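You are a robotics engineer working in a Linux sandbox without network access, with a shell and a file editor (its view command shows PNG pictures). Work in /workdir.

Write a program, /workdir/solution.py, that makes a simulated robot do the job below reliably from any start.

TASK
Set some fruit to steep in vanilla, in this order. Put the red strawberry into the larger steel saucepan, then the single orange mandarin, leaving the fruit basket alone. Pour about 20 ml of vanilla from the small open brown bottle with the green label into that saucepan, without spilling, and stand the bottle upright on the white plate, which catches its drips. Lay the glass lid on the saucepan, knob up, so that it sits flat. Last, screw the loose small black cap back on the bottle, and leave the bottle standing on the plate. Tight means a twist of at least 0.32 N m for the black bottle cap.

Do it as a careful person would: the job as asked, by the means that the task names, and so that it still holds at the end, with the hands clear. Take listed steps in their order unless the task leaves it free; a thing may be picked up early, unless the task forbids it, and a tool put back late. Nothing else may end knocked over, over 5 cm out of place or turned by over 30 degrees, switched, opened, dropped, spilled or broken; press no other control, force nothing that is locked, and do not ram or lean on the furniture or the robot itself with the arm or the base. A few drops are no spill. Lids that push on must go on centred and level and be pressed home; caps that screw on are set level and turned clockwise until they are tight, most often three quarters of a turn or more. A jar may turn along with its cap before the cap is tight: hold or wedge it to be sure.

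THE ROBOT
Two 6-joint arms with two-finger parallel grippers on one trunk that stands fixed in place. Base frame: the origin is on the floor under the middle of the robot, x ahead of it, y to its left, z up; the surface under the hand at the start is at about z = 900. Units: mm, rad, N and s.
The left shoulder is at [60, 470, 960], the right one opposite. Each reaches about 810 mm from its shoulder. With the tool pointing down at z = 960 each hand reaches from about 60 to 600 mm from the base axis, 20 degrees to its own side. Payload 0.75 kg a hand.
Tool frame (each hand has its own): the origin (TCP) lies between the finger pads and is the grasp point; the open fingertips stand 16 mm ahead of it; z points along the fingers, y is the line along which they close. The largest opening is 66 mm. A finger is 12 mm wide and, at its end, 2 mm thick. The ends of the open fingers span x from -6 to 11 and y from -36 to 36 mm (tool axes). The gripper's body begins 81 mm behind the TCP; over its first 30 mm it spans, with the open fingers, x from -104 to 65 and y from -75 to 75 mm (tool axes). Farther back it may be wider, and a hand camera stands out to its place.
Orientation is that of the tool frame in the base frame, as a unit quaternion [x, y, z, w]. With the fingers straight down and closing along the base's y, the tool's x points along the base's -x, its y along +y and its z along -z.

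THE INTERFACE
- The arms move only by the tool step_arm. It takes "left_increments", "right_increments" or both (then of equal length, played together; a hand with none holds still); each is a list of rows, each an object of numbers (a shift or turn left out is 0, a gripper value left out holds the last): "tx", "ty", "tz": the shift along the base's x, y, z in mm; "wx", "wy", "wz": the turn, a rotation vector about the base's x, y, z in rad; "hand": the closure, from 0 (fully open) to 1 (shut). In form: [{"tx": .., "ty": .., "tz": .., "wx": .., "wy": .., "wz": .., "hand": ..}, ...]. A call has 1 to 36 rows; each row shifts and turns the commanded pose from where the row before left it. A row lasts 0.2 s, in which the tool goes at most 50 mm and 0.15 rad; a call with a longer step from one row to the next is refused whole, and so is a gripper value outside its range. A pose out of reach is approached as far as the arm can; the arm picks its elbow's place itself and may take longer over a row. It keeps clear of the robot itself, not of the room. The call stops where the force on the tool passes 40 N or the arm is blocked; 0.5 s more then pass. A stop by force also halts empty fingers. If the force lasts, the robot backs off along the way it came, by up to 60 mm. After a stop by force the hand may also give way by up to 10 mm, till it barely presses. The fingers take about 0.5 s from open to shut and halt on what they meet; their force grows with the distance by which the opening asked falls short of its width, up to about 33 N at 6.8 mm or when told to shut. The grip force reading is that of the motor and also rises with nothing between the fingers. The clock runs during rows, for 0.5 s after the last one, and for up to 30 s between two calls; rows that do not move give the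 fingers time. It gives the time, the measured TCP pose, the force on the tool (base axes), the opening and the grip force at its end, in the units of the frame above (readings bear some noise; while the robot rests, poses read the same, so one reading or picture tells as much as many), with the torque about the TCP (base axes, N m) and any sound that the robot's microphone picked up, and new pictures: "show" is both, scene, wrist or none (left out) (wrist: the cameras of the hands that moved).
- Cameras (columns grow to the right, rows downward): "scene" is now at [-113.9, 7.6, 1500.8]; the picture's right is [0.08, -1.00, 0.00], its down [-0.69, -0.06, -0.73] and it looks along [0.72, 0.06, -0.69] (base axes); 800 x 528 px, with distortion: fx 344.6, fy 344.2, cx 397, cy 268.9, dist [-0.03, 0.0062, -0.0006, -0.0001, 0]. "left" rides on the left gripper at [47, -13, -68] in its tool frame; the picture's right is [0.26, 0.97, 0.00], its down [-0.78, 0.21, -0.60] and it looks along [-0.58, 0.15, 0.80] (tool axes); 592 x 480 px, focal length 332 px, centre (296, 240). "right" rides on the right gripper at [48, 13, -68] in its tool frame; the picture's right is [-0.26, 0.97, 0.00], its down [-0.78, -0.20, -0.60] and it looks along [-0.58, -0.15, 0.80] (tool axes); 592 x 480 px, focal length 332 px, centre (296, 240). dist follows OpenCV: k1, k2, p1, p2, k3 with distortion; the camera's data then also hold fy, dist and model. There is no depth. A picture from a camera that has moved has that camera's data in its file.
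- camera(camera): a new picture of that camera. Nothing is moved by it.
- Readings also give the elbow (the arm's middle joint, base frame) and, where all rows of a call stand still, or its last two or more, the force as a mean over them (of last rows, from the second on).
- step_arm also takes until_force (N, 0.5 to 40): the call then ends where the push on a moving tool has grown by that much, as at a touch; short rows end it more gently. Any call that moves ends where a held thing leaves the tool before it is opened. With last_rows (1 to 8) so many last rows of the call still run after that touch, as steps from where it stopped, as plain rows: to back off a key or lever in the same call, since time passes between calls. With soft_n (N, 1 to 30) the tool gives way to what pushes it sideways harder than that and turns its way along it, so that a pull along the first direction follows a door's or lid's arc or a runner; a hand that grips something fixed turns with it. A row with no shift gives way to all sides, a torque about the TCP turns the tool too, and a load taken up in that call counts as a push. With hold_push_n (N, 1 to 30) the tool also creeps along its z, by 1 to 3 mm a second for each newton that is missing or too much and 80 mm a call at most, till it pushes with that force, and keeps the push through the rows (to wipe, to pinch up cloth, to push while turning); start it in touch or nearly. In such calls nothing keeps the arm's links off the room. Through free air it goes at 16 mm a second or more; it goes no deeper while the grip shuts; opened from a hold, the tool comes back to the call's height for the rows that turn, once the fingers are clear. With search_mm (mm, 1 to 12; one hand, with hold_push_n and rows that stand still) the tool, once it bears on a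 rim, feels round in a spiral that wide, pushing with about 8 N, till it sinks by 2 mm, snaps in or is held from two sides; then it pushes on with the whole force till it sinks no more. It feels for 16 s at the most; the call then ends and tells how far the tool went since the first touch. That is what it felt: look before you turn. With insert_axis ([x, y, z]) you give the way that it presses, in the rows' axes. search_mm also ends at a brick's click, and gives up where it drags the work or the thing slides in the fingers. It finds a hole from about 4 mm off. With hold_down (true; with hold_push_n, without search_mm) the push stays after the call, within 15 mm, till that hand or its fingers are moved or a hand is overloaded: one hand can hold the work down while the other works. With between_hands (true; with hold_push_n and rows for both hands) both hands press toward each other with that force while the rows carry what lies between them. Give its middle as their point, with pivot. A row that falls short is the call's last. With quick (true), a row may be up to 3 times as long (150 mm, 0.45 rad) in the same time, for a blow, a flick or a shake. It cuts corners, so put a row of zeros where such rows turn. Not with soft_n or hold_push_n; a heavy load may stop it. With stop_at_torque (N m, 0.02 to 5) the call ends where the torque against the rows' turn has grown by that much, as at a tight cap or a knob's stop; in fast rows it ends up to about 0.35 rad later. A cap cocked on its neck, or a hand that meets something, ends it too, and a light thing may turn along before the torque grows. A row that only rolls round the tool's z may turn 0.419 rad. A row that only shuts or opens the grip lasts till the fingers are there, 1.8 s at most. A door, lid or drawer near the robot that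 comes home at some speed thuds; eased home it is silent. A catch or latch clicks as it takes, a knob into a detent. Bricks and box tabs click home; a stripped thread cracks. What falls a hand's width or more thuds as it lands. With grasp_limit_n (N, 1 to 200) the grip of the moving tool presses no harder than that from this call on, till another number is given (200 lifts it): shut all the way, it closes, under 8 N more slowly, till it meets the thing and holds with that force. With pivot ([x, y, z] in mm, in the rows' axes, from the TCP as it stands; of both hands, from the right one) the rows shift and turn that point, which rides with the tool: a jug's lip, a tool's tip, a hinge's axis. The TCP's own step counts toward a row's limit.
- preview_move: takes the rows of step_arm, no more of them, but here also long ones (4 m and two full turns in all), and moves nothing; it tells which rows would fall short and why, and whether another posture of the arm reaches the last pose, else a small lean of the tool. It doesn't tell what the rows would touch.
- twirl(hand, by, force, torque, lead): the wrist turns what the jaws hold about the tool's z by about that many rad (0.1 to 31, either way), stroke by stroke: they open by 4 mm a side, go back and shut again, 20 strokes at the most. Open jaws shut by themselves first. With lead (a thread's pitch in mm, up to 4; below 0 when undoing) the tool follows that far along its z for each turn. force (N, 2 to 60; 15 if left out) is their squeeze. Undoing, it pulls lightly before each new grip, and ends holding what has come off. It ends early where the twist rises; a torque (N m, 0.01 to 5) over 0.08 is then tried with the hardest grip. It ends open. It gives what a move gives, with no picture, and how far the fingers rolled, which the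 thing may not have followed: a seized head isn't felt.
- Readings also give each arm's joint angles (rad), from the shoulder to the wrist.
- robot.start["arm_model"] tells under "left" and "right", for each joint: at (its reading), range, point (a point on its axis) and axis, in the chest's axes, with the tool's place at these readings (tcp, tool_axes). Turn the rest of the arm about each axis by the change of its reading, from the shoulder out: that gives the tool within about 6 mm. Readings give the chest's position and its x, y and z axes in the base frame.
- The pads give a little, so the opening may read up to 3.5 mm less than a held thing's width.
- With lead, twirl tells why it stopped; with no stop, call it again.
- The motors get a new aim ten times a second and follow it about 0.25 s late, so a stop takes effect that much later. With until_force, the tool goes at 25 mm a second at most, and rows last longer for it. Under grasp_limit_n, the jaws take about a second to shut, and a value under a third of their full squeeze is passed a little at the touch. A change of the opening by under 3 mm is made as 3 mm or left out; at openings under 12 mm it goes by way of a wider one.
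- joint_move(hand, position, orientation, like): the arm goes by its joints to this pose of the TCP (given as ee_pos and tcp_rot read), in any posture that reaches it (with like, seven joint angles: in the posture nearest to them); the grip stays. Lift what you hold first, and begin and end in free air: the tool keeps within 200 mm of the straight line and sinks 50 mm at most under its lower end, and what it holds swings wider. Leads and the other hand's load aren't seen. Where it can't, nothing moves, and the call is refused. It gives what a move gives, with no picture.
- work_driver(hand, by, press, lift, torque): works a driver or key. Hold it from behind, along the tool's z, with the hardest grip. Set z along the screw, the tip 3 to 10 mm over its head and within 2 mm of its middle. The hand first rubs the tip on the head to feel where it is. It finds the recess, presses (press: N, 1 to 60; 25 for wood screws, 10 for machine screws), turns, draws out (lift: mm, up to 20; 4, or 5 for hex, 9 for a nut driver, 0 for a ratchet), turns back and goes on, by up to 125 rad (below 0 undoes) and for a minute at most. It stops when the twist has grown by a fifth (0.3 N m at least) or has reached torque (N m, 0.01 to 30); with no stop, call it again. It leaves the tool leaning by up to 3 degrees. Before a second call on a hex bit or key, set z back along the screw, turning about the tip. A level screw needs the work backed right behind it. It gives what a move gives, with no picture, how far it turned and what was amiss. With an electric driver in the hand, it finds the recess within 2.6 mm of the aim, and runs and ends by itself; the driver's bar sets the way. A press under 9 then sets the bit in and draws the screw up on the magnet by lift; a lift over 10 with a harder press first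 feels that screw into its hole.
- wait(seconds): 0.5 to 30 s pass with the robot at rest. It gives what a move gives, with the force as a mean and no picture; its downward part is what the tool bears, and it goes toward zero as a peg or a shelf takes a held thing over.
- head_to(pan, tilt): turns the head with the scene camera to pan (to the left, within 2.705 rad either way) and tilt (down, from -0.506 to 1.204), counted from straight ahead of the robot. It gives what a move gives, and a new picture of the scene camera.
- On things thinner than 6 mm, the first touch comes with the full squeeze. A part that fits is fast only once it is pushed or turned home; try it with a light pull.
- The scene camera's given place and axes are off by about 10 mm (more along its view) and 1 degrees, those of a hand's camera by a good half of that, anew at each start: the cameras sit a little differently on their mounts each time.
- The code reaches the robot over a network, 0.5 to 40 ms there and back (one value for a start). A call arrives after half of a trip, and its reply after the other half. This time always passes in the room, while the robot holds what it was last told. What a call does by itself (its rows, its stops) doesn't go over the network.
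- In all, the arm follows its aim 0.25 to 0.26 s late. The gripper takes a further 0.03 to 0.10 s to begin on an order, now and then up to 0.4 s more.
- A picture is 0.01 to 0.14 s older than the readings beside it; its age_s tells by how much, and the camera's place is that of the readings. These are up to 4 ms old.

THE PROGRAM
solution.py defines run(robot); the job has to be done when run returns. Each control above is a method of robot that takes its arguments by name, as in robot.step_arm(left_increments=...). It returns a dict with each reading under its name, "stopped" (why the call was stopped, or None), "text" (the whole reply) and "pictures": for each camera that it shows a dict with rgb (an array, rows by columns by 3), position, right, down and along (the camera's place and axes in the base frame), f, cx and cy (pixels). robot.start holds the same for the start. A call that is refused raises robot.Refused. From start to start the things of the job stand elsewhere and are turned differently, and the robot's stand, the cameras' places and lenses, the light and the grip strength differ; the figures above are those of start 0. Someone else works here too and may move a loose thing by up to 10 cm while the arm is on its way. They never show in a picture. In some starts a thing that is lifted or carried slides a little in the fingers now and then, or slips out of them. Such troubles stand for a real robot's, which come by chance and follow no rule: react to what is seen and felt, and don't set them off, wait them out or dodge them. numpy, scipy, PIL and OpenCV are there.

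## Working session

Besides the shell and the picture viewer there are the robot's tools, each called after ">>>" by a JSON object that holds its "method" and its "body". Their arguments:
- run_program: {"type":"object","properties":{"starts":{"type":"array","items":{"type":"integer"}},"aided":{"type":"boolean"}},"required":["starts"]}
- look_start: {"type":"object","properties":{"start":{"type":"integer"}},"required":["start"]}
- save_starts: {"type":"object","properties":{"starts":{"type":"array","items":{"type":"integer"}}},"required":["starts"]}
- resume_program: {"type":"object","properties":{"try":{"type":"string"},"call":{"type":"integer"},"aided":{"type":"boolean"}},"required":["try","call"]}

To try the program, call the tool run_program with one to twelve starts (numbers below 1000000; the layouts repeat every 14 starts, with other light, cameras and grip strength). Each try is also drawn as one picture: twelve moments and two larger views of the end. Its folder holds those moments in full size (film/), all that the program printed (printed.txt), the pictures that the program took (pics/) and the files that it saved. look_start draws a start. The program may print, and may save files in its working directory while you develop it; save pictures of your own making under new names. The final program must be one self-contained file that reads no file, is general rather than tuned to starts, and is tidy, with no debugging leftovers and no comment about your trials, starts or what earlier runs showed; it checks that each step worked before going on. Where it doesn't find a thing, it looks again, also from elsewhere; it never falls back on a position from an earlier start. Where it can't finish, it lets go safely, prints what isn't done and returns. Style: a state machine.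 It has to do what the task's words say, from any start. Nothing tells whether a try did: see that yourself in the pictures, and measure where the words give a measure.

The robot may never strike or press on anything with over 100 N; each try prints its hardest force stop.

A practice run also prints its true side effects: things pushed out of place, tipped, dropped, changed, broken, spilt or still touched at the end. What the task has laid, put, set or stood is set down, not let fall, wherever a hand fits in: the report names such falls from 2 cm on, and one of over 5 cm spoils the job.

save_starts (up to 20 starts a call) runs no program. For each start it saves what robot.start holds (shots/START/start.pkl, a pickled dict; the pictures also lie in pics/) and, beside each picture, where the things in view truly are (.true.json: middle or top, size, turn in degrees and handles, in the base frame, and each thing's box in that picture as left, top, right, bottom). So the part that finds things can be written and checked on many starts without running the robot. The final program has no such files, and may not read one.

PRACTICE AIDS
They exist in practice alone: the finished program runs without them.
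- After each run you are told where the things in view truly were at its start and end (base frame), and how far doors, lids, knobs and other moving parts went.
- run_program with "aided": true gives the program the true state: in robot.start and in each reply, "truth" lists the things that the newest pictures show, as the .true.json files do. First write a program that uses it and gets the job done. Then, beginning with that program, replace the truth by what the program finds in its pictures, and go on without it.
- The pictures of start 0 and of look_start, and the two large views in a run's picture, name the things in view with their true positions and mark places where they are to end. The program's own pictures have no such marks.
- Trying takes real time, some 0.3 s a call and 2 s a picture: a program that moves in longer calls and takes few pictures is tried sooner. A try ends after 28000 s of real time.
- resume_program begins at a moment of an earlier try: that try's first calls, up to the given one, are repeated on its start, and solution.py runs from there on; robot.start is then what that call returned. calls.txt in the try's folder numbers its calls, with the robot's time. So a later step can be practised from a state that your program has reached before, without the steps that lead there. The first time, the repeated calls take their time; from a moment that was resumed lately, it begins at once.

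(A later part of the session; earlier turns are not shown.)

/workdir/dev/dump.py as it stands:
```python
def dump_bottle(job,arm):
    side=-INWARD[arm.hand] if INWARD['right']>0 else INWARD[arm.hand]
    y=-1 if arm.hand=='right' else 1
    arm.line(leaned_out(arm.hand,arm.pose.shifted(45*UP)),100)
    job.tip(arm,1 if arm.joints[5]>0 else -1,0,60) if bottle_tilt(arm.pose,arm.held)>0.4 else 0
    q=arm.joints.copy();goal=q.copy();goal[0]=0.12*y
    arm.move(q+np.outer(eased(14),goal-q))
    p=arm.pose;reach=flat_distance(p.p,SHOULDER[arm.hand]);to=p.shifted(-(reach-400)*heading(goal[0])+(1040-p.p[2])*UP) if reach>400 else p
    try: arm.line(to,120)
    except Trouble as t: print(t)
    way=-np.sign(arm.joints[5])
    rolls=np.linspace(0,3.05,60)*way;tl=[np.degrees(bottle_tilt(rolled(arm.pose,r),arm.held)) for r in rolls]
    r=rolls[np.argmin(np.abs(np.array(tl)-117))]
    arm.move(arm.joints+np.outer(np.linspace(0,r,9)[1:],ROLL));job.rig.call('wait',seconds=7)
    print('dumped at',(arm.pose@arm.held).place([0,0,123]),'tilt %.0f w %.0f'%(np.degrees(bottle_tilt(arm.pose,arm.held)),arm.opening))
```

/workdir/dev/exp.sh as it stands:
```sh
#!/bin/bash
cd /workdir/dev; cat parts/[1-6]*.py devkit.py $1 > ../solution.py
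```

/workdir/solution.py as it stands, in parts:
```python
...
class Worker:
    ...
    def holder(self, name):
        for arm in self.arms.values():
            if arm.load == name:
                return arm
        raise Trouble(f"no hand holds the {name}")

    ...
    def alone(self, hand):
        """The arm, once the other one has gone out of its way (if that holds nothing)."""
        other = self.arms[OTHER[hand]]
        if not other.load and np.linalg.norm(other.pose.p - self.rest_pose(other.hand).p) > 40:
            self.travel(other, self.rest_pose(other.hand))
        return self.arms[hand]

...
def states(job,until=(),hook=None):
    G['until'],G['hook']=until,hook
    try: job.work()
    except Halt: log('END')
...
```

```bash
cd /workdir/dev; cat parts/60_job.py
```

```text
# ----------------------------------------------------------------------------------------------
# Skills: looking, travelling, taking and putting
# ----------------------------------------------------------------------------------------------

SAFE_HEIGHT = COUNTER + 100.0      # hands and loads travel above this, over the kitchen's clutter


class Worker:
    def __init__(self, robot):
        self.rig, self.room = Rig(robot), Room()
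        self.arms = self.rig.arms
        self.head_error = np.zeros(6)
        self.stowed = set()     # what lies in the pan or on another thing

    def loads(self):
        return [arm.load for arm in self.arms.values() if arm.load]

    # ---- looking

    def sight(self, name, pictures, within=140):
        """Looks for a thing near its last place, and notes where it is."""
        known = self.room.places.get(name)
        if name == "cap" and "bottle" in self.room.places and "bottle" not in self.loads():
            pictures = [picture.hiding(self.room.places["bottle"] + load_skin("bottle")) for picture in pictures]
        ways = [lambda: self.by_outline(name, pictures, known, within)]
        if name in FRUIT and known is not None:
            ways.insert(0 if self.room.in_pan(known) else 1, lambda: self.by_colour_in_pan(name, pictures))
        place = next((place for place in (way() for way in ways) if place is not None), None)
        note("sight", name, pictures, place)
        for picture in pictures:
            picture.tones.clear()
        if place is not None:
            self.room.update(name, place)
        return place

    def by_outline(self, name, pictures, known, within):
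        floors = [COUNTER if known is None else self.room.floor(name, known)]
        for floor in (COUNTER + PLATE_FLOOR, COUNTER) if name == "cap" else floors:
            place = find(name, pictures, floor, known, within)
            if place is not None and abs(self.room.floor(name, place) - floor) > 1:
                place = find(name, pictures, self.room.floor(name, place), place, 25)
            if place is not None:
                return place
        return None

    def by_colour_in_pan(self, name, pictures):
        """In the pan a fruit may be half hidden; outside it, the steel may mirror it."""
        for picture in pictures:
            for guess in KINDS[name].guesses([picture], COUNTER + PAN_FLOOR):
                if over_pan_wall(self.room.places["pan"], picture.pose.p, guess + GRIPS[name].height * UP):
                    return guess
        return None

    def view(self, arm):
        """A picture of the hand's camera, less what its load and the other arm hide."""
        picture = arm.look().hiding(*self.arms[OTHER[arm.hand]].parts()[:4])
        return picture.hiding((arm.pose @ arm.held).place(load_skin(arm.load))) if arm.load in SMALL else picture

    def head_picture(self):
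        picture = Picture(self.rig.call("camera", camera="scene")["pictures"]["scene"])
        picture.pose = picture.pose.nudged(self.head_error)
        loads = [(arm.pose @ arm.held).place(load_skin(arm.load)) for arm in self.arms.values() if arm.load]
        return picture.hiding(*loads, *(part for arm in self.arms.values() for part in arm.parts()))

    def align_head(self):
        """Finds the scene camera's error from the things whose places are known."""
        picture, points, pixels = self.head_picture(), np.zeros((0, 3)), np.zeros((0, 2))
        for name, place in self.room.places.items():
            seen = find(name, [picture], place[2], place, 60)
            if seen is not None:
                points = np.vstack([points, place + KINDS[name].middle * UP])
                pixels = np.vstack([pixels, picture.project(seen + KINDS[name].middle * UP)])

        def misfit(step):
            gaps = picture.project(points, picture.pose.nudged(step)) - pixels
            return np.r_[gaps.ravel() / 0.5, step / [12, 12, 12, 0.02, 0.02, 0.02]]
        step = least_squares(misfit, np.zeros(6), loss="soft_l1", x_scale="jac").x
        self.head_error = self.head_error + step
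        note("head", len(points), step * [1, 1, 1, 57, 57, 57], misfit(step)[:-6] / 2)
        note("keep", "head", picture)

    def glance(self):
        """Notes where somebody has moved things to, as far as the scene camera shows it."""
        picture, room = self.head_picture(), self.room
        for name, place in room.places.items():
            if name == "cap" or name in self.stowed or name in self.loads():
                continue
            _, support, visible = KINDS[name].fit([picture], Pose(place), sliding(2.5))
            if visible > 0.7 and support < 0.42:
                seen = find(name, [picture], place[2], place, least=support + 0.15)
                if seen is not None and flat_distance(seen, place) > 12:
                    room.update(name, at_height(seen, room.floor(name, seen)))
                note("glance", name, place, seen, support)
        note("keep", "glance", picture)

    def sweep(self, hands, look, z=1130):
        """Pictures of the whole counter: a near row, and a far one with the hand rolled over."""
        pictures = []
        for hand in hands:
            arm, side = self.alone(hand), INWARD[hand]
            for pose in ([polar_pose(hand, side * yaw, 330, z, -0.1) for yaw in (0.25, 0.6, 0.95)]
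                         + [polar_pose(hand, side * yaw, 600, z, 0.8, side * 2.95) for yaw in (0.9, 0.6, 0.3)]):
                self.travel(arm, leaned_out(hand, pose))
                pictures.append(look(arm))
        return pictures

    def seek(self, name, hand=None):
        """Finds a thing anew: from near its last place, from beside that, then all over the counter."""
        known = self.room.places[name]
        free = [hand for hand in HANDS if not self.arms[hand].load]
        hand = hand or min(free, key=lambda hand: flat_distance(known, SHOULDER[hand]))
        arm = self.alone(hand)
        views = [overhead(hand, known), overhead(hand, known, 100, 0.1)]
        if name == "pan" or not self.room.in_pan(known):
            views = [vantage(hand, known), views[0], vantage(hand, known, 0.25), views[1]]
        for pose in views:
            self.travel(arm, pose)
            if self.sight(name, [self.view(arm)]) is not None:
                return self.room.places[name]
        if self.sight(name, self.sweep(free, self.view), within=2000) is None:
            raise Trouble(f"the {name} is nowhere to be seen")
        return self.room.places[name]

    def align(self, arm, name):
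        """Corrects the hand's pose and a near thing's place against each other."""
        picture, place = self.view(arm), self.room.places[name]
        basis = sliding(4)
        if name in FRUIT:
            # Seen from the side, an uneven shape tells little about its distance.
            toward = unit(place - picture.pose.p) * [1, 1, 0]
            basis[:3] -= 0.95 * np.outer(toward, toward @ basis[:3])
        else:
            basis = np.c_[basis, 0.3 * arm.wobble(place)] if picture.located else np.c_[basis / 2, arm.wobble(place)]
        pose, support, visible = kind_on(name, place[2]).fit([picture], Pose(place), basis)
        note("align", arm, name, picture, place, pose, support, visible)
        if support < 0.5 or visible < 0.12:
            raise Trouble(f"the {name} is not where it was")
        if picture.located:
            place = at_height(pose.p, place[2])
            self.room.update(name, place)
        arm.believe(Pose(place) @ pose.inverse() @ arm.pose)
        return place

    def holder(self, name):
        for arm in self.arms.values():
            if arm.load == name:
                return arm
        raise Trouble(f"no hand holds the {name}")

    def still_holds(self, arm):
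        return GRIPS[arm.load].fits(arm.opening)

    def feel_hold(self, arm):
        if not self.still_holds(arm):
            raise Trouble(f"the {arm.load} has left the fingers")

    def check_hold(self, arm):
        """Makes sure that the thing is still in the fingers, and sees how it sits there."""
        self.feel_hold(arm)
        picture, kind, grip = arm.look(), KINDS[arm.load], GRIPS[arm.load]
        if arm.load in FRUIT:
            return
        picture.pose = arm.mount
        down = -UP @ arm.pose.R * [1, 0, 1]
        play = about(np.diag([1.5, 0.6, 1.5, 0.01, grip.swivel, 0.01]), arm.held.place(grip.height * UP), arm.held.p)
        needed = 0.75 if arm.load == "cap" else 0.55
        for guess in [arm.held.shifted(slide * down) for slide in np.arange(0, min(grip.height - 3, 40), 9)]:
            held, support, visible = fit_outline([picture], kind.outline, guess, np.c_[np.r_[3 * down, 0, 0, 0], play],
                                                 kind.slack)
            note("hold", arm, picture, held, support, visible)
            if support > needed and visible > 0.2:
                arm.held = held
            needed = max(needed, support + 0.1, 0.65)
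            if support > 0.7:
                break

    # ---- moving

    def rest_pose(self, hand):
        return polar_pose(hand, 0.15 * INWARD[hand], 300, 1160, 0)

    def alone(self, hand):
        """The arm, once the other one has gone out of its way (if that holds nothing)."""
        other = self.arms[OTHER[hand]]
        if not other.load and np.linalg.norm(other.pose.p - self.rest_pose(other.hand).p) > 40:
            self.travel(other, self.rest_pose(other.hand))
        return self.arms[hand]

    def step_aside(self, arm):
        """Swings a loaded arm to its own side, so that the other one can look."""
        self.alone(arm.hand)
        self.rise(arm)
        self.travel(arm, arm.pose.turned((0.25 * INWARD[arm.hand] - arm.joints[0]) * UP, SHOULDER[arm.hand]))

    def travel(self, arm, goal, speed=None):
        """Swings the arm to the pose; where something is in the way, it first goes straight up."""
        speed = speed or (130 if arm.load else 220)
        rise = self.free_arc(arm, goal) if self.room.places else 0.0
        if rise is None:
            self.rise(arm)
            rise = self.free_arc(arm, goal)
        if rise is None:
            raise Trouble(f"the {arm.hand} arm finds no free way")
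        arm.move(arm.arc_to(goal, speed, rise))

    def free_arc(self, arm, goal):
        """The least rise of the shoulder with which the swing to the pose clears everything, or None."""
        other = cKDTree(self.arms[OTHER[arm.hand]].bulk())

        def margins(q):
            points = arm.bulk(q)
            apart = other.query(points, distance_upper_bound=40)[0].min()
            return np.array([points[:, 2].min(), min(self.room.clearance(points, [arm.load]), apart)])

        def is_free(q):
            pose = forward(arm.hand, q).shifted(arm.rest)
            needed = [margin + flat_distance(pose.p, end) * np.array([0.8, 0.15]) - [15, 3] for end, margin in ends]
            level = arm.load not in ("bottle", "lid") or bottle_tilt(pose, arm.held) < 0.7
            return level and np.all(margins(q) >= np.min(needed + [[SAFE_HEIGHT, 25]], 0))

        ends = [(arm.pose.p, margins(arm.joints)), (goal.p, margins(arm.solve(goal)))]
        return next((rise for rise in (0, 0.07, 0.14, 0.24, 0.36, 0.5)
                     if all(map(is_free, arm.arc_to(goal, 110, rise)))), None)

    def rise(self, arm):
        """Straight up out of whatever the hand is near; an empty one opens a little first."""
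        if not arm.load:
            arm.grip(min(arm.opening + 24, MAX_OPENING))
        height = np.clip(SAFE_HEIGHT + 90 - arm.pose.p[2], 0, 110)
        if height > 5:
            arm.move(arm.through([leaned_out(arm.hand, arm.pose.shifted(share * height * UP), 0.6)
                                  for share in (0.25, 0.5, 0.75, 1)], 60))

    # ---- handling

    def pinch(self, name, stance):
        """Shuts the fingers on a thing that has just been seen, following it if it stands a little elsewhere."""
        arm, grip = self.alone(stance.hand), GRIPS[name]
        if arm.opening < MAX_OPENING - 1.5:
            arm.grip(MAX_OPENING)
        self.travel(arm, stance.back)
        stance = stance.at(self.align(arm, name))
        axis = stance.down.R[:, 2]
        before = leaned_out(arm.hand, stance.down.shifted(-28 * axis))
        arm.line(before, 60)
        arm.settle(before, within=2, along=axis)
        arm.line(leaned_out(arm.hand, stance.down.shifted(-4 * axis)), 45)
        stance = stance.at(self.align(arm, name))
        arm.settle(stance.down, within=grip.precision)
        width = arm.grip(0, grip.force, 7 if grip.force < 8 else 3)
        note("took", arm, name, stance)
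        if not grip.fits(width):
            raise Trouble(f"the fingers missed the {name}")
        return stance

    def take(self, name, stance, lift=True):
        arm, grip, stance = self.arms[stance.hand], GRIPS[name], self.pinch(name, stance)
        seen = arm.pose.inverse() @ Pose(stance.place, rot_z(stance.yaw))
        arm.load, arm.held = name, Pose(seen.p - [0, seen.place(grip.height * UP)[1], 0], seen.R)
        if lift:
            arm.move(arm.through([leaned_out(arm.hand, stance.down.shifted(share * LIFT * UP), 0.6)
                                  for share in (1, 1.75, 2.5)], 40))
        self.check_hold(arm)
        return stance

    def lower(self, arm, stance):
        """Sets the load down at the stance's place and keeps hold of it."""
        self.travel(arm, stance.up)
        self.check_hold(arm)
        stance = stance.at(stance.place, arm.held)
        near = leaned_out(arm.hand, stance.down.shifted(8 * UP))
        arm.line(near, 40)
        arm.settle(near, within=1.8, along=UP)
        arm.line(stance.down.shifted(-2 * UP), 20)
        self.room.places[arm.load] = at_height((arm.pose @ arm.held).p, stance.place[2])
        note("lowered", arm, stance)

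    def let_go(self, arm):
        """Opens the fingers and draws them back."""
        arm.load = None
        arm.grip(MAX_OPENING)
        arm.line(leaned_out(arm.hand, arm.pose.shifted(-STANDOFF * arm.pose.R[:, 2]), 0.5), 70)

    def put(self, arm, stance):
        name = arm.load
        self.lower(arm, stance)
        self.let_go(arm)
        self.align(arm, name)

    def hand_over(self, name, taker, like=0.0):
        """Has the other arm stand a thing where the taker reaches it."""
        giver, room = OTHER[taker], self.room
        grasp = plan_grasp(room, giver, name)
        options = []
        for spot in room.free_spots(name) if grasp else ():
            there = with_thing(room, name, spot)
            if flat_distance(spot, SHOULDER[taker]) > flat_distance(grasp.place, SHOULDER[taker]) - 20:
                continue
            if name == "bottle" and room.on_plate(spot):
                continue
            stance = plan_stance(room, giver, name, spot, grasp.held, forearm_roll(giver, grasp.down))
            if stance is None and name != "bottle":
                stance = plan_grasp(there, giver, name)
                if stance is not None:
                    again = plan_stance(room, giver, name, grasp.place, stance.held)
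                    grasp, stance = (again, stance) if again else (grasp, None)
            onward = stance and plan_grasp(there, taker, name, like)
            if onward:
                options.append((stance.cost + onward.cost + 0.1 * len(options), grasp, stance))
            if len(options) > 5:
                break
        if not options:
            raise Trouble(f"the {name} is out of reach")
        _, grasp, stance = min(options, key=lambda option: option[0])
        self.take(name, grasp)
        self.put(self.arms[giver], stance)
```

```bash
cd /workdir/dev; cat dump.py > e32.py; cat >> e32.py <<'E'
def body(job,spy):
    states(job,['stand_bottle'])
    arm=job.holder('bottle');print('poured est %.1f onset %.1f'%(job.poured,job.onset))
    job.alone(arm.hand)
    dump_bottle(job,arm)
E
./exp.sh e32.py; cat parts/00_head.py; head -c 600 ../solution.py
```

```text
"""Sets a strawberry and a mandarin to steep in vanilla, covers the saucepan and caps the bottle.

The arms' readings are some millimetres and degrees off, so the hand cameras first map the speckles
of the counter and from then on tell where each hand truly is. Things are found by laying their
outlines on the pictures. The job itself is the state machine Job, at the end of the file.
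"""
import copy

import cv2
import numpy as np
from scipy.ndimage import map_coordinates
from scipy.optimize import least_squares
from scipy.spatial import cKDTree
from scipy.spatial.transform import Rotation

# ----------------------------------------------------------------------------------------------
# Geometry and kinematics (mm, rad)
# ----------------------------------------------------------------------------------------------

HANDS = ("right", "left")
INWARD = {"right": 1.0, "left": -1.0}
OTHER = {"right": "left", "left": "right"}
SHOULDER = {"right": np.array([60.0, -470.0, 960.0]), "l
```

>>> {"method": "run_program", "body": {"starts": [41,42,44,45,46,47,50,52], "aided": true}}

```text
start 41: the program ran to its end; ended at 363 s after 266 calls; force stops 0; side effects: vanilla bottle tipped; spilled 41 ml or g; vanilla bottle is still touched; something was spilt; picture: runs/055_start41/film.png
truly, at the start (base frame, mm): strawberry middle [369.0, -250.0, 922.0], turned 127.0 degrees; saucepan middle [693.0, 80.0, 949.0], turned 0.0 degrees; mandarin middle [569.0, 277.0, 923.0], turned 92.0 degrees; vanilla extract bottle middle [414.0, -123.0, 962.0], turned 6.0 degrees; side plate middle [393.0, 65.0, 910.0], turned -175.0 degrees; saucepan lid middle [414.0, 305.0, 929.0], turned -179.0 degrees; black bottle cap middle [341.0, 60.0, 914.0], turned -175.0 degrees; ramekin middle [650.0, -360.0, 923.0], turned -90.0 degrees
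truly, at the end (base frame, mm): saucepan middle [679.0, 87.0, 949.0], turned -2.0 degrees; mandarin middle [610.0, 94.0, 929.0], turned 120.0 degrees; vanilla extract bottle middle [421.0, 620.0, 1043.0], turned -1.0 degrees; side plate middle [393.0, 65.0, 910.0], turned -175.0 degrees; saucepan lid middle [414.0, 305.0, 929.0], turned -179.0 degrees; silicone spatula middle [430.0, 550.0, 906.0], turned -90.0 degrees; hob minus key middle [644.0, 620.0, 903.0], slid to -0.0 (shut 0.0, open 2.0); hob plus key middle [644.0, 592.0, 903.0], slid to -0.0 (shut 0.0, open 2.0); hob power key middle [644.0, 555.0, 903.0], slid to -0.0 (shut 0.0, open 2.0); front left ring key middle [644.0, 735.0, 903.0], slid to -0.0 (shut 0.0, open 2.0); beater middle [656.0, 909.0, 1057.0], turned 19.0 degrees; steel mixing bowl middle [722.0, 804.0, 973.0], turned -90.0 degrees; top baking drawer middle [495.0, 415.0, 756.0], slid to 0.0 (shut 0.0, open 380.0); beater middle [690.0, 921.0, 1057.0], turned 19.0 degrees; mixer cord middle [780.0, 584.0, 909.0]; ramekin middle [650.0, -360.0, 923.0], turned -90.0 degrees
truly, parts that move: hob power key slides from 0 (shut) to 2 (open) mm: -0 at the start, -0 to -0 on the way, -0 at the end; hob plus key slides from 0 (shut) to 2 (open) mm: -0 at the start, -0 to -0 on the way, -0 at the end; top baking drawer slides from 0 (shut) to 380 (open) mm: 0 at the start, 0 to 0 on the way, 0 at the end; hob minus key slides from 0 (shut) to 2 (open) mm: -0 at the start, -0 to -0 on the way, -0 at the end; dial turns from 0 (shut) to 355 (open) degrees: 0 at the start, 0 to 0 on the way, 0 at the end; front left ring key slides from 0 (shut) to 2 (open) mm: -0 at the start, -0 to -0 on the way, -0 at the end
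poured est 27.0 onset 85.3
dumped at [ 413.6  572.9 1016.2] tilt 117 w 47
sim 363 s, real 1182 s

start 42: the program ran to its end; ended at 363 s after 263 calls; force stops 5, the hardest at 40 N; side effects: vanilla bottle tipped; spilled 35 ml or g; vanilla bottle is still touched; strawberry was dropped, not set down; something was spilt; strawberry was let fall 14 cm into its place; picture: runs/055_start42/film.png
truly, at the start (base frame, mm): strawberry middle [351.0, -232.0, 922.0], turned 55.0 degrees; saucepan middle [693.0, 30.0, 949.0], turned 0.0 degrees; mandarin middle [563.0, 234.0, 923.0], turned -156.0 degrees; vanilla extract bottle middle [431.0, -210.0, 962.0], turned -119.0 degrees; side plate middle [395.0, -10.0, 910.0], turned -90.0 degrees; saucepan lid middle [401.0, 246.0, 929.0], turned -12.0 degrees; silicone spatula middle [430.0, 500.0, 906.0], turned -90.0 degrees; black bottle cap middle [395.0, -62.0, 914.0], turned -90.0 degrees
truly, at the end (base frame, mm): strawberry middle [582.0, 93.0, 921.0], turned 105.0 degrees; saucepan middle [652.0, 39.0, 949.0], turned -4.0 degrees; mandarin middle [616.0, 51.0, 929.0], turned 4.0 degrees; vanilla extract bottle middle [441.0, -584.0, 1061.0], turned 58.0 degrees; side plate middle [395.0, -10.0, 910.0], turned -90.0 degrees; saucepan lid middle [401.0, 246.0, 929.0], turned -12.0 degrees; silicone spatula middle [430.0, 500.0, 906.0], turned -90.0 degrees; ramekin middle [650.0, -410.0, 923.0], turned -90.0 degrees; tea towel middle [520.0, -928.0, 903.0], its own corners [[345.0, -826.0, 901.0], [347.0, -831.0, 903.0], [354.0, -829.0, 904.0], [359.0, -829.0, 906.0]], 26% lying open; ramekin middle [780.0, -420.0, 923.0], turned -90.0 degrees; hob plus key middle [644.0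, 542.0, 903.0], slid to -0.0 (shut 0.0, open 2.0); whisk middle [730.0, -290.0, 927.0], turned 3.0 degrees; top baking drawer middle [495.0, 365.0, 756.0], slid to 0.0 (shut 0.0, open 380.0); front right ring key middle [644.0, 633.0, 903.0], slid to -0.0 (shut 0.0, open 2.0)
truly, parts that move: hob power key slides from 0 (shut) to 2 (open) mm: -0 at the start, -0 to -0 on the way, -0 at the end; hob plus key slides from 0 (shut) to 2 (open) mm: -0 at the start, -0 to -0 on the way, -0 at the end; top baking drawer slides from 0 (shut) to 380 (open) mm: 0 at the start, 0 to 0 on the way, 0 at the end; front right ring key slides from 0 (shut) to 2 (open) mm: -0 at the start, -0 to -0 on the way, -0 at the end; dial turns from 0 (shut) to 355 (open) degrees: 0 at the start, 0 to 0 on the way, 0 at the end; back left ring key slides from 0 (shut) to 2 (open) mm: -0 at the start, -0 to -0 on the way, -0 at the end; back right ring key slides from 0 (shut) to 2 (open) mm: -0 at the start, -0 to -0 on the way, -0 at the end; second baking drawer slides from 0 (shut) to 380 (open) mm: 0 at the start, 0 to 0 on the way, 0 at the end
[96 167] heard: thud
lower_fruit: the left arm was stopped: stopped in row 9 (left hand): the held thing left the tool; the commanded pose is now the measured one
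poured est 22.7 onset 87.7
dumped at [ 419.  -525.5 1027.3] tilt 117 w 47
sim 363 s, real 1176 s

start 44: the program ran to its end; ended at 299 s after 214 calls; force stops 0; side effects: vanilla bottle tipped; spilled 47 ml or g; vanilla bottle is still touched; something was spilt; picture: runs/055_start44/film.png
truly, at the start (base frame, mm): strawberry middle [374.0, 39.0, 922.0], turned -143.0 degrees; saucepan middle [693.0, 230.0, 949.0], turned 0.0 degrees; mandarin middle [556.0, 432.0, 923.0], turned -91.0 degrees; vanilla extract bottle middle [485.0, -83.0, 962.0], turned 14.0 degrees; side plate middle [395.0, 190.0, 910.0], turned -90.0 degrees; saucepan lid middle [420.0, 400.0, 929.0], turned -90.0 degrees; black bottle cap middle [395.0, 138.0, 914.0], turned -90.0 degrees; tea towel middle [520.0, -728.0, 903.0], its own corners [[345.0, -626.0, 901.0], [348.0, -631.0, 903.0], [354.0, -629.0, 904.0], [359.0, -629.0, 906.0]], 26% lying open
truly, at the end (base frame, mm): strawberry middle [619.0, 284.0, 920.0], turned 149.0 degrees; saucepan middle [693.0, 230.0, 949.0], turned 0.0 degrees; mandarin middle [572.0, 257.0, 928.0], turned 7.0 degrees; vanilla extract bottle middle [421.0, 621.0, 1045.0], turned -4.0 degrees; side plate middle [395.0, 190.0, 910.0], turned -90.0 degrees; saucepan lid middle [420.0, 400.0, 929.0], turned -90.0 degrees; silicone spatula middle [430.0, 700.0, 906.0], turned -90.0 degrees; top baking drawer middle [495.0, 565.0, 756.0], slid to 0.0 (shut 0.0, open 380.0); measuring cup middle [704.0, 453.0, 928.0], turned -125.0 degrees; mixer cord middle [780.0, 734.0, 909.0]; tea towel middle [520.0, -728.0, 903.0], its own corners [[345.0, -626.0, 901.0], [348.0, -631.0, 903.0], [354.0, -629.0, 904.0],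 [359.0, -629.0, 906.0]], 26% lying open; steel mixing bowl middle [722.0, 954.0, 973.0], turned -90.0 degrees
truly, parts that move: top baking drawer slides from 0 (shut) to 380 (open) mm: 0 at the start, 0 to 0 on the way, 0 at the end; dial turns from 0 (shut) to 355 (open) degrees: 0 at the start, 0 to 0 on the way, 0 at the end; hob plus key slides from 0 (shut) to 2 (open) mm: -0 at the start, -0 to -0 on the way, -0 at the end; hob minus key slides from 0 (shut) to 2 (open) mm: -0 at the start, -0 to -0 on the way, -0 at the end; back right ring key slides from 0 (shut) to 2 (open) mm: -0 at the start, -0 to -0 on the way, -0 at the end; second baking drawer slides from 0 (shut) to 380 (open) mm: 0 at the start, 0 to 0 on the way, 0 at the end
poured est 20.7 onset 86.1
dumped at [ 413.9  566.1 1017.9] tilt 118 w 47
sim 299 s, real 892 s

start 45: the program ran to its end; ended at 374 s after 265 calls; force stops 13, the hardest at 40 N; side effects: vanilla bottle tipped; spilled 53 ml or g; vanilla bottle is still touched; something was spilt; picture: runs/055_start45/film.png
truly, at the start (base frame, mm): strawberry middle [320.0, -243.0, 922.0], turned -131.0 degrees; saucepan middle [693.0, 30.0, 949.0], turned 0.0 degrees; mandarin middle [566.0, 181.0, 923.0], turned 89.0 degrees; vanilla extract bottle middle [500.0, -159.0, 962.0], turned 170.0 degrees; side plate middle [395.0, -10.0, 910.0], turned -90.0 degrees; saucepan lid middle [371.0, 237.0, 929.0], turned 81.0 degrees; silicone spatula middle [430.0, 500.0, 906.0], turned -90.0 degrees; black bottle cap middle [395.0, -62.0, 914.0], turned -90.0 degrees
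truly, at the end (base frame, mm): strawberry middle [626.0, 22.0, 922.0], turned 25.0 degrees; saucepan middle [658.0, 33.0, 949.0], turned -5.0 degrees; mandarin middle [540.0, 15.0, 935.0], turned 154.0 degrees; vanilla extract bottle middle [432.0, -612.0, 1053.0], turned -180.0 degrees; side plate middle [395.0, -10.0, 910.0], turned -90.0 degrees; saucepan lid middle [371.0, 237.0, 929.0], turned 81.0 degrees; silicone spatula middle [430.0, 500.0, 906.0], turned -90.0 degrees; ramekin middle [650.0, -410.0, 923.0], turned -90.0 degrees; tea towel middle [520.0, -928.0, 903.0], its own corners [[345.0, -826.0, 901.0], [347.0, -831.0, 903.0], [354.0, -829.0, 904.0], [359.0, -829.0, 906.0]], 26% lying open; hob plus key middle [644.0, 542.0, 903.0], slid to -0.0 (shut 0.0, open 2.0); hob minus key middle [644.0, 570.0, 903.0], slid to -0.0 (shut 0.0, open 2.0); ramekin middle [780.0, -420.0, 923.0], turned -90.0 degrees; top baking drawer middle [495.0, 365.0, 756.0], slid to 0.0 (shut 0.0, open 380.0); whisk middle [730.0, -290.0, 927.0], turned 3.0 degrees
truly, parts that move: hob power key slides from 0 (shut) to 2 (open) mm: -0 at the start, -0 to -0 on the way, -0 at the end; hob plus key slides from 0 (shut) to 2 (open) mm: -0 at the start, -0 to -0 on the way, -0 at the end; hob minus key slides from 0 (shut) to 2 (open) mm: -0 at the start, -0 to -0 on the way, -0 at the end; top baking drawer slides from 0 (shut) to 380 (open) mm: 0 at the start, 0 to 0 on the way, 0 at the end; dial turns from 0 (shut) to 355 (open) degrees: 0 at the start, 0 to 0 on the way, 0 at the end; front right ring key slides from 0 (shut) to 2 (open) mm: -0 at the start, -0 to -0 on the way, -0 at the end; second baking drawer slides from 0 (shut) to 380 (open) mm: 0 at the start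, 0 to 0 on the way, 0 at the end
poured est 19.8 onset 82.9
dumped at [ 425.1 -555.2 1018.7] tilt 118 w 47
sim 374 s, real 1174 s

start 46: the program ran to its end; ended at 349 s after 246 calls; force stops 1, the hardest at 40 N; side effects: vanilla bottle tipped; spilled 41 ml or g; vanilla bottle is still touched; something was spilt; picture: runs/055_start46/film.png
truly, at the start (base frame, mm): strawberry middle [427.0, -158.0, 922.0], turned -178.0 degrees; saucepan middle [693.0, 30.0, 949.0], turned 0.0 degrees; mandarin middle [580.0, 200.0, 923.0], turned -90.0 degrees; vanilla extract bottle middle [509.0, -198.0, 962.0], turned -155.0 degrees; side plate middle [395.0, -10.0, 910.0], turned -90.0 degrees; saucepan lid middle [441.0, 251.0, 929.0], turned 87.0 degrees; silicone spatula middle [430.0, 500.0, 906.0], turned -90.0 degrees; ramekin middle [650.0, -410.0, 923.0], turned -90.0 degrees; hob power key middle [644.0, 505.0, 903.0], slid to -0.0 (shut 0.0, open 2.0); hob plus key middle [644.0, 542.0, 903.0], slid to -0.0 (shut 0.0, open 2.0); hob minus key middle [644.0, 570.0, 903.0], slid to -0.0 (shut 0.0, open 2.0)
truly, at the end (base frame, mm): strawberry middle [525.0, 76.0, 921.0], turned 34.0 degrees; saucepan middle [658.0, 45.0, 949.0], turned -4.0 degrees; mandarin middle [533.0, 23.0, 934.0], turned 81.0 degrees; vanilla extract bottle middle [431.0, -612.0, 1052.0], turned 147.0 degrees; side plate middle [395.0, -10.0, 910.0], turned -90.0 degrees; saucepan lid middle [441.0, 251.0, 929.0], turned 87.0 degrees; silicone spatula middle [430.0, 500.0, 906.0], turned -90.0 degrees; ramekin middle [650.0, -410.0, 923.0], turned -90.0 degrees; tea towel middle [520.0, -928.0, 903.0], its own corners [[345.0, -826.0, 901.0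], [348.0, -831.0, 903.0], [354.0, -829.0, 904.0], [359.0, -829.0, 906.0]], 26% lying open; ramekin middle [780.0, -420.0, 923.0], turned -90.0 degrees; top baking drawer middle [495.0, 365.0, 756.0], slid to 0.0 (shut 0.0, open 380.0)
truly, parts that move: hob power key slides from 0 (shut) to 2 (open) mm: -0 at the start, -0 to -0 on the way, -0 at the end; hob plus key slides from 0 (shut) to 2 (open) mm: -0 at the start, -0 to -0 on the way, -0 at the end; hob minus key slides from 0 (shut) to 2 (open) mm: -0 at the start, -0 to -0 on the way, -0 at the end; top baking drawer slides from 0 (shut) to 380 (open) mm: 0 at the start, 0 to 0 on the way, 0 at the end; dial turns from 0 (shut) to 355 (open) degrees: 0 at the start, 0 to 0 on the way, 0 at the end; front right ring key slides from 0 (shut) to 2 (open) mm: -0 at the start, -0 to -0 on the way, -0 at the end; second baking drawer slides from 0 (shut) to 380 (open) mm: 0 at the start, 0 to 0 on the way, 0 at the end
poured est 19.9 onset 85.2
dumped at [ 430.6 -552.5 1026.5] tilt 117 w 47
sim 349 s, real 1009 s

start 47: the program ran to its end; ended at 354 s after 247 calls; force stops 0; side effects: vanilla bottle tipped; spilled 52 ml or g; vanilla bottle is still touched; something was spilt; mandarin was let fall 2 cm into its place; picture: runs/055_start47/film.png
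truly, at the start (base frame, mm): strawberry middle [297.0, -224.0, 922.0], turned -14.0 degrees; saucepan middle [693.0, 30.0, 949.0], turned 0.0 degrees; mandarin middle [563.0, 228.0, 923.0], turned -78.0 degrees; vanilla extract bottle middle [460.0, -255.0, 962.0], turned -167.0 degrees; side plate middle [373.0, -12.0, 910.0], turned 4.0 degrees; saucepan lid middle [383.0, 231.0, 929.0], turned 80.0 degrees; silicone spatula middle [430.0, 500.0, 906.0], turned -90.0 degrees; ramekin middle [650.0, -410.0, 923.0], turned -90.0 degrees; hob power key middle [644.0, 505.0, 903.0], slid to -0.0 (shut 0.0, open 2.0); hob plus key middle [644.0, 542.0, 903.0], slid to -0.0 (shut 0.0, open 2.0); hob minus key middle [644.0, 570.0, 903.0], slid to -0.0 (shut 0.0, open 2.0); back right ring key middle [644.0, 607.0, 903.0], slid to -0.0 (shut 0.0, open 2.0)
truly, at the end (base frame, mm): strawberry middle [608.0, 15.0, 921.0], turned -145.0 degrees; saucepan middle [654.0, 40.0, 949.0], turned -5.0 degrees; mandarin middle [547.0, 49.0, 934.0], turned -93.0 degrees; vanilla extract bottle middle [434.0, -613.0, 1052.0], turned 163.0 degrees; side plate middle [373.0, -12.0, 910.0], turned 4.0 degrees; saucepan lid middle [383.0, 231.0, 929.0], turned 80.0 degrees; silicone spatula middle [430.0, 500.0, 906.0], turned -90.0 degrees; ramekin middle [650.0, -410.0, 923.0], turned -90.0 degrees; tea towel middle [520.0, -928.0, 903.0], its own corners [[345.0, -826.0, 901.0], [348.0, -831.0, 903.0], [354.0, -829.0, 904.0], [359.0, -829.0, 906.0]], 26% lying open; hob power key middle [644.0, 505.0, 903.0], slid to -0.0 (shut 0.0, open 2.0); hob plus key middle [644.0, 542.0, 903.0], slid to -0.0 (shut 0.0, open 2.0); hob minus key middle [644.0, 570.0, 903.0], slid to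 -0.0 (shut 0.0, open 2.0); ramekin middle [780.0, -420.0, 923.0], turned -90.0 degrees; back right ring key middle [644.0, 607.0, 903.0], slid to -0.0 (shut 0.0, open 2.0); top baking drawer middle [495.0, 365.0, 756.0], slid to 0.0 (shut 0.0, open 380.0); front right ring key middle [644.0, 633.0, 903.0], slid to -0.0 (shut 0.0, open 2.0)
truly, parts that move: hob power key slides from 0 (shut) to 2 (open) mm: -0 at the start, -0 to -0 on the way, -0 at the end; hob plus key slides from 0 (shut) to 2 (open) mm: -0 at the start, -0 to -0 on the way, -0 at the end; hob minus key slides from 0 (shut) to 2 (open) mm: -0 at the start, -0 to -0 on the way, -0 at the end; back right ring key slides from 0 (shut) to 2 (open) mm: -0 at the start, -0 to -0 on the way, -0 at the end; top baking drawer slides from 0 (shut) to 380 (open) mm: 0 at the start, 0 to 0 on the way, 0 at the end; front right ring key slides from 0 (shut) to 2 (open) mm: -0 at the start, -0 to -0 on the way, -0 at the end; back left ring key slides from 0 (shut) to 2 (open) mm: -0 at the start, -0 to -0 on the way, -0 at the end; dial turns from 0 (shut) to 355 (open) degrees: 0 at the start, 0 to 0 on the way, 0 at the end
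poured est 21.5 onset 82.7
dumped at [ 429.8 -548.4 1018.8] tilt 116 w 47
sim 354 s, real 1129 s

start 50: the program ran to its end; ended at 412 s after 297 calls; force stops 0; side effects: vanilla bottle tipped; spilled 40 ml or g; vanilla bottle is still touched; something was spilt; strawberry does not stay where it was left; mandarin does not stay where it was left; picture: runs/055_start50/film.png
truly, at the start (base frame, mm): strawberry middle [424.0, -285.0, 922.0], turned -128.0 degrees; saucepan middle [693.0, -20.0, 949.0], turned 0.0 degrees; mandarin middle [569.0, 125.0, 923.0], turned 4.0 degrees; vanilla extract bottle middle [541.0, -335.0, 962.0], turned 170.0 degrees; side plate middle [373.0, -114.0, 910.0], turned 18.0 degrees; saucepan lid middle [390.0, 205.0, 929.0], turned 176.0 degrees; silicone spatula middle [430.0, 450.0, 906.0], turned -90.0 degrees; black bottle cap middle [422.0, -98.0, 914.0], turned 18.0 degrees
truly, at the end (base frame, mm): strawberry middle [517.0, -26.0, 921.0], turned -82.0 degrees; saucepan middle [653.0, -28.0, 949.0], turned 9.0 degrees; mandarin middle [594.0, -76.0, 930.0], turned -14.0 degrees; vanilla extract bottle middle [412.0, -636.0, 1045.0], turned 124.0 degrees; side plate middle [373.0, -114.0, 910.0], turned 18.0 degrees; saucepan lid middle [390.0, 205.0, 929.0], turned 176.0 degrees; silicone spatula middle [430.0, 450.0, 906.0], turned -90.0 degrees; ramekin middle [650.0, -460.0, 923.0], turned -90.0 degrees; tea towel middle [520.0, -978.0, 903.0], its own corners [[345.0, -876.0, 901.0], [348.0, -881.0, 903.0], [354.0, -879.0, 904.0], [359.0, -879.0, 906.0]], 26% lying open; hob power key middle [644.0, 455.0, 903.0], slid to -0.0 (shut 0.0, open 2.0); hob plus key middle [644.0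, 492.0, 903.0], slid to -0.0 (shut 0.0, open 2.0); hob minus key middle [644.0, 520.0, 903.0], slid to -0.0 (shut 0.0, open 2.0); back right ring key middle [644.0, 557.0, 903.0], slid to -0.0 (shut 0.0, open 2.0); front right ring key middle [644.0, 583.0, 903.0], slid to -0.0 (shut 0.0, open 2.0); ramekin middle [780.0, -470.0, 923.0], turned -90.0 degrees; back left ring key middle [644.0, 609.0, 903.0], slid to -0.0 (shut 0.0, open 2.0)
truly, parts that move: hob power key slides from 0 (shut) to 2 (open) mm: -0 at the start, -0 to -0 on the way, -0 at the end; hob plus key slides from 0 (shut) to 2 (open) mm: -0 at the start, -0 to -0 on the way, -0 at the end; hob minus key slides from 0 (shut) to 2 (open) mm: -0 at the start, -0 to -0 on the way, -0 at the end; back right ring key slides from 0 (shut) to 2 (open) mm: -0 at the start, -0 to -0 on the way, -0 at the end; front right ring key slides from 0 (shut) to 2 (open) mm: -0 at the start, -0 to -0 on the way, -0 at the end; back left ring key slides from 0 (shut) to 2 (open) mm: -0 at the start, -0 to -0 on the way, -0 at the end; front left ring key slides from 0 (shut) to 2 (open) mm: -0 at the start, -0 to -0 on the way, -0 at the end; top baking drawer slides from 0 (shut) to 380 (open) mm: 0 at the start, 0 to 0 on the way, 0 at the end
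draw_pan: the pan is not where it was
poured est 19.7 onset 86.3
dumped at [ 425.8 -580.7 1020.4] tilt 116 w 47
sim 412 s, real 1227 s

start 52: the program ran to its end; ended at 343 s after 236 calls; force stops 0; side effects: vanilla bottle tipped; spilled 56 ml or g; vanilla bottle is still touched; something was spilt; picture: runs/055_start52/film.png
truly, at the start (base frame, mm): strawberry middle [452.0, -222.0, 922.0], turned 25.0 degrees; saucepan middle [693.0, 30.0, 949.0], turned 0.0 degrees; mandarin middle [560.0, 188.0, 923.0], turned 16.0 degrees; vanilla extract bottle middle [529.0, -199.0, 962.0], turned 172.0 degrees; side plate middle [395.0, -10.0, 910.0], turned -90.0 degrees; saucepan lid middle [365.0, 228.0, 929.0], turned 87.0 degrees; silicone spatula middle [430.0, 500.0, 906.0], turned -90.0 degrees; black bottle cap middle [395.0, -62.0, 914.0], turned -90.0 degrees
truly, at the end (base frame, mm): strawberry middle [624.0, 28.0, 920.0], turned 114.0 degrees; saucepan middle [655.0, 45.0, 949.0], turned -4.0 degrees; mandarin middle [549.0, 18.0, 928.0], turned 150.0 degrees; vanilla extract bottle middle [421.0, -601.0, 1058.0], turned 162.0 degrees; side plate middle [395.0, -10.0, 910.0], turned -90.0 degrees; saucepan lid middle [365.0, 228.0, 929.0], turned 87.0 degrees; silicone spatula middle [430.0, 500.0, 906.0], turned -90.0 degrees; ramekin middle [650.0, -410.0, 923.0], turned -90.0 degrees; tea towel middle [520.0, -928.0, 903.0], its own corners [[345.0, -826.0, 901.0], [347.0, -831.0, 903.0], [354.0, -829.0, 904.0], [359.0, -829.0, 906.0]], 26% lying open; ramekin middle [780.0, -420.0, 923.0], turned -90.0 degrees; top baking drawer middle [495.0, 365.0, 756.0], slid to 0.0 (shut 0.0, open 380.0); whisk middle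 [730.0, -290.0, 927.0], turned 3.0 degrees
truly, parts that move: hob power key slides from 0 (shut) to 2 (open) mm: -0 at the start, -0 to -0 on the way, -0 at the end; hob plus key slides from 0 (shut) to 2 (open) mm: -0 at the start, -0 to -0 on the way, -0 at the end; top baking drawer slides from 0 (shut) to 380 (open) mm: 0 at the start, 0 to 0 on the way, 0 at the end; dial turns from 0 (shut) to 355 (open) degrees: 0 at the start, 0 to 0 on the way, 0 at the end; second baking drawer slides from 0 (shut) to 380 (open) mm: 0 at the start, 0 to 0 on the way, 0 at the end
poured est 20.6 onset 83.8
dumped at [ 430.4 -550.8 1025.5] tilt 116 w 44
sim 343 s, real 997 s
```

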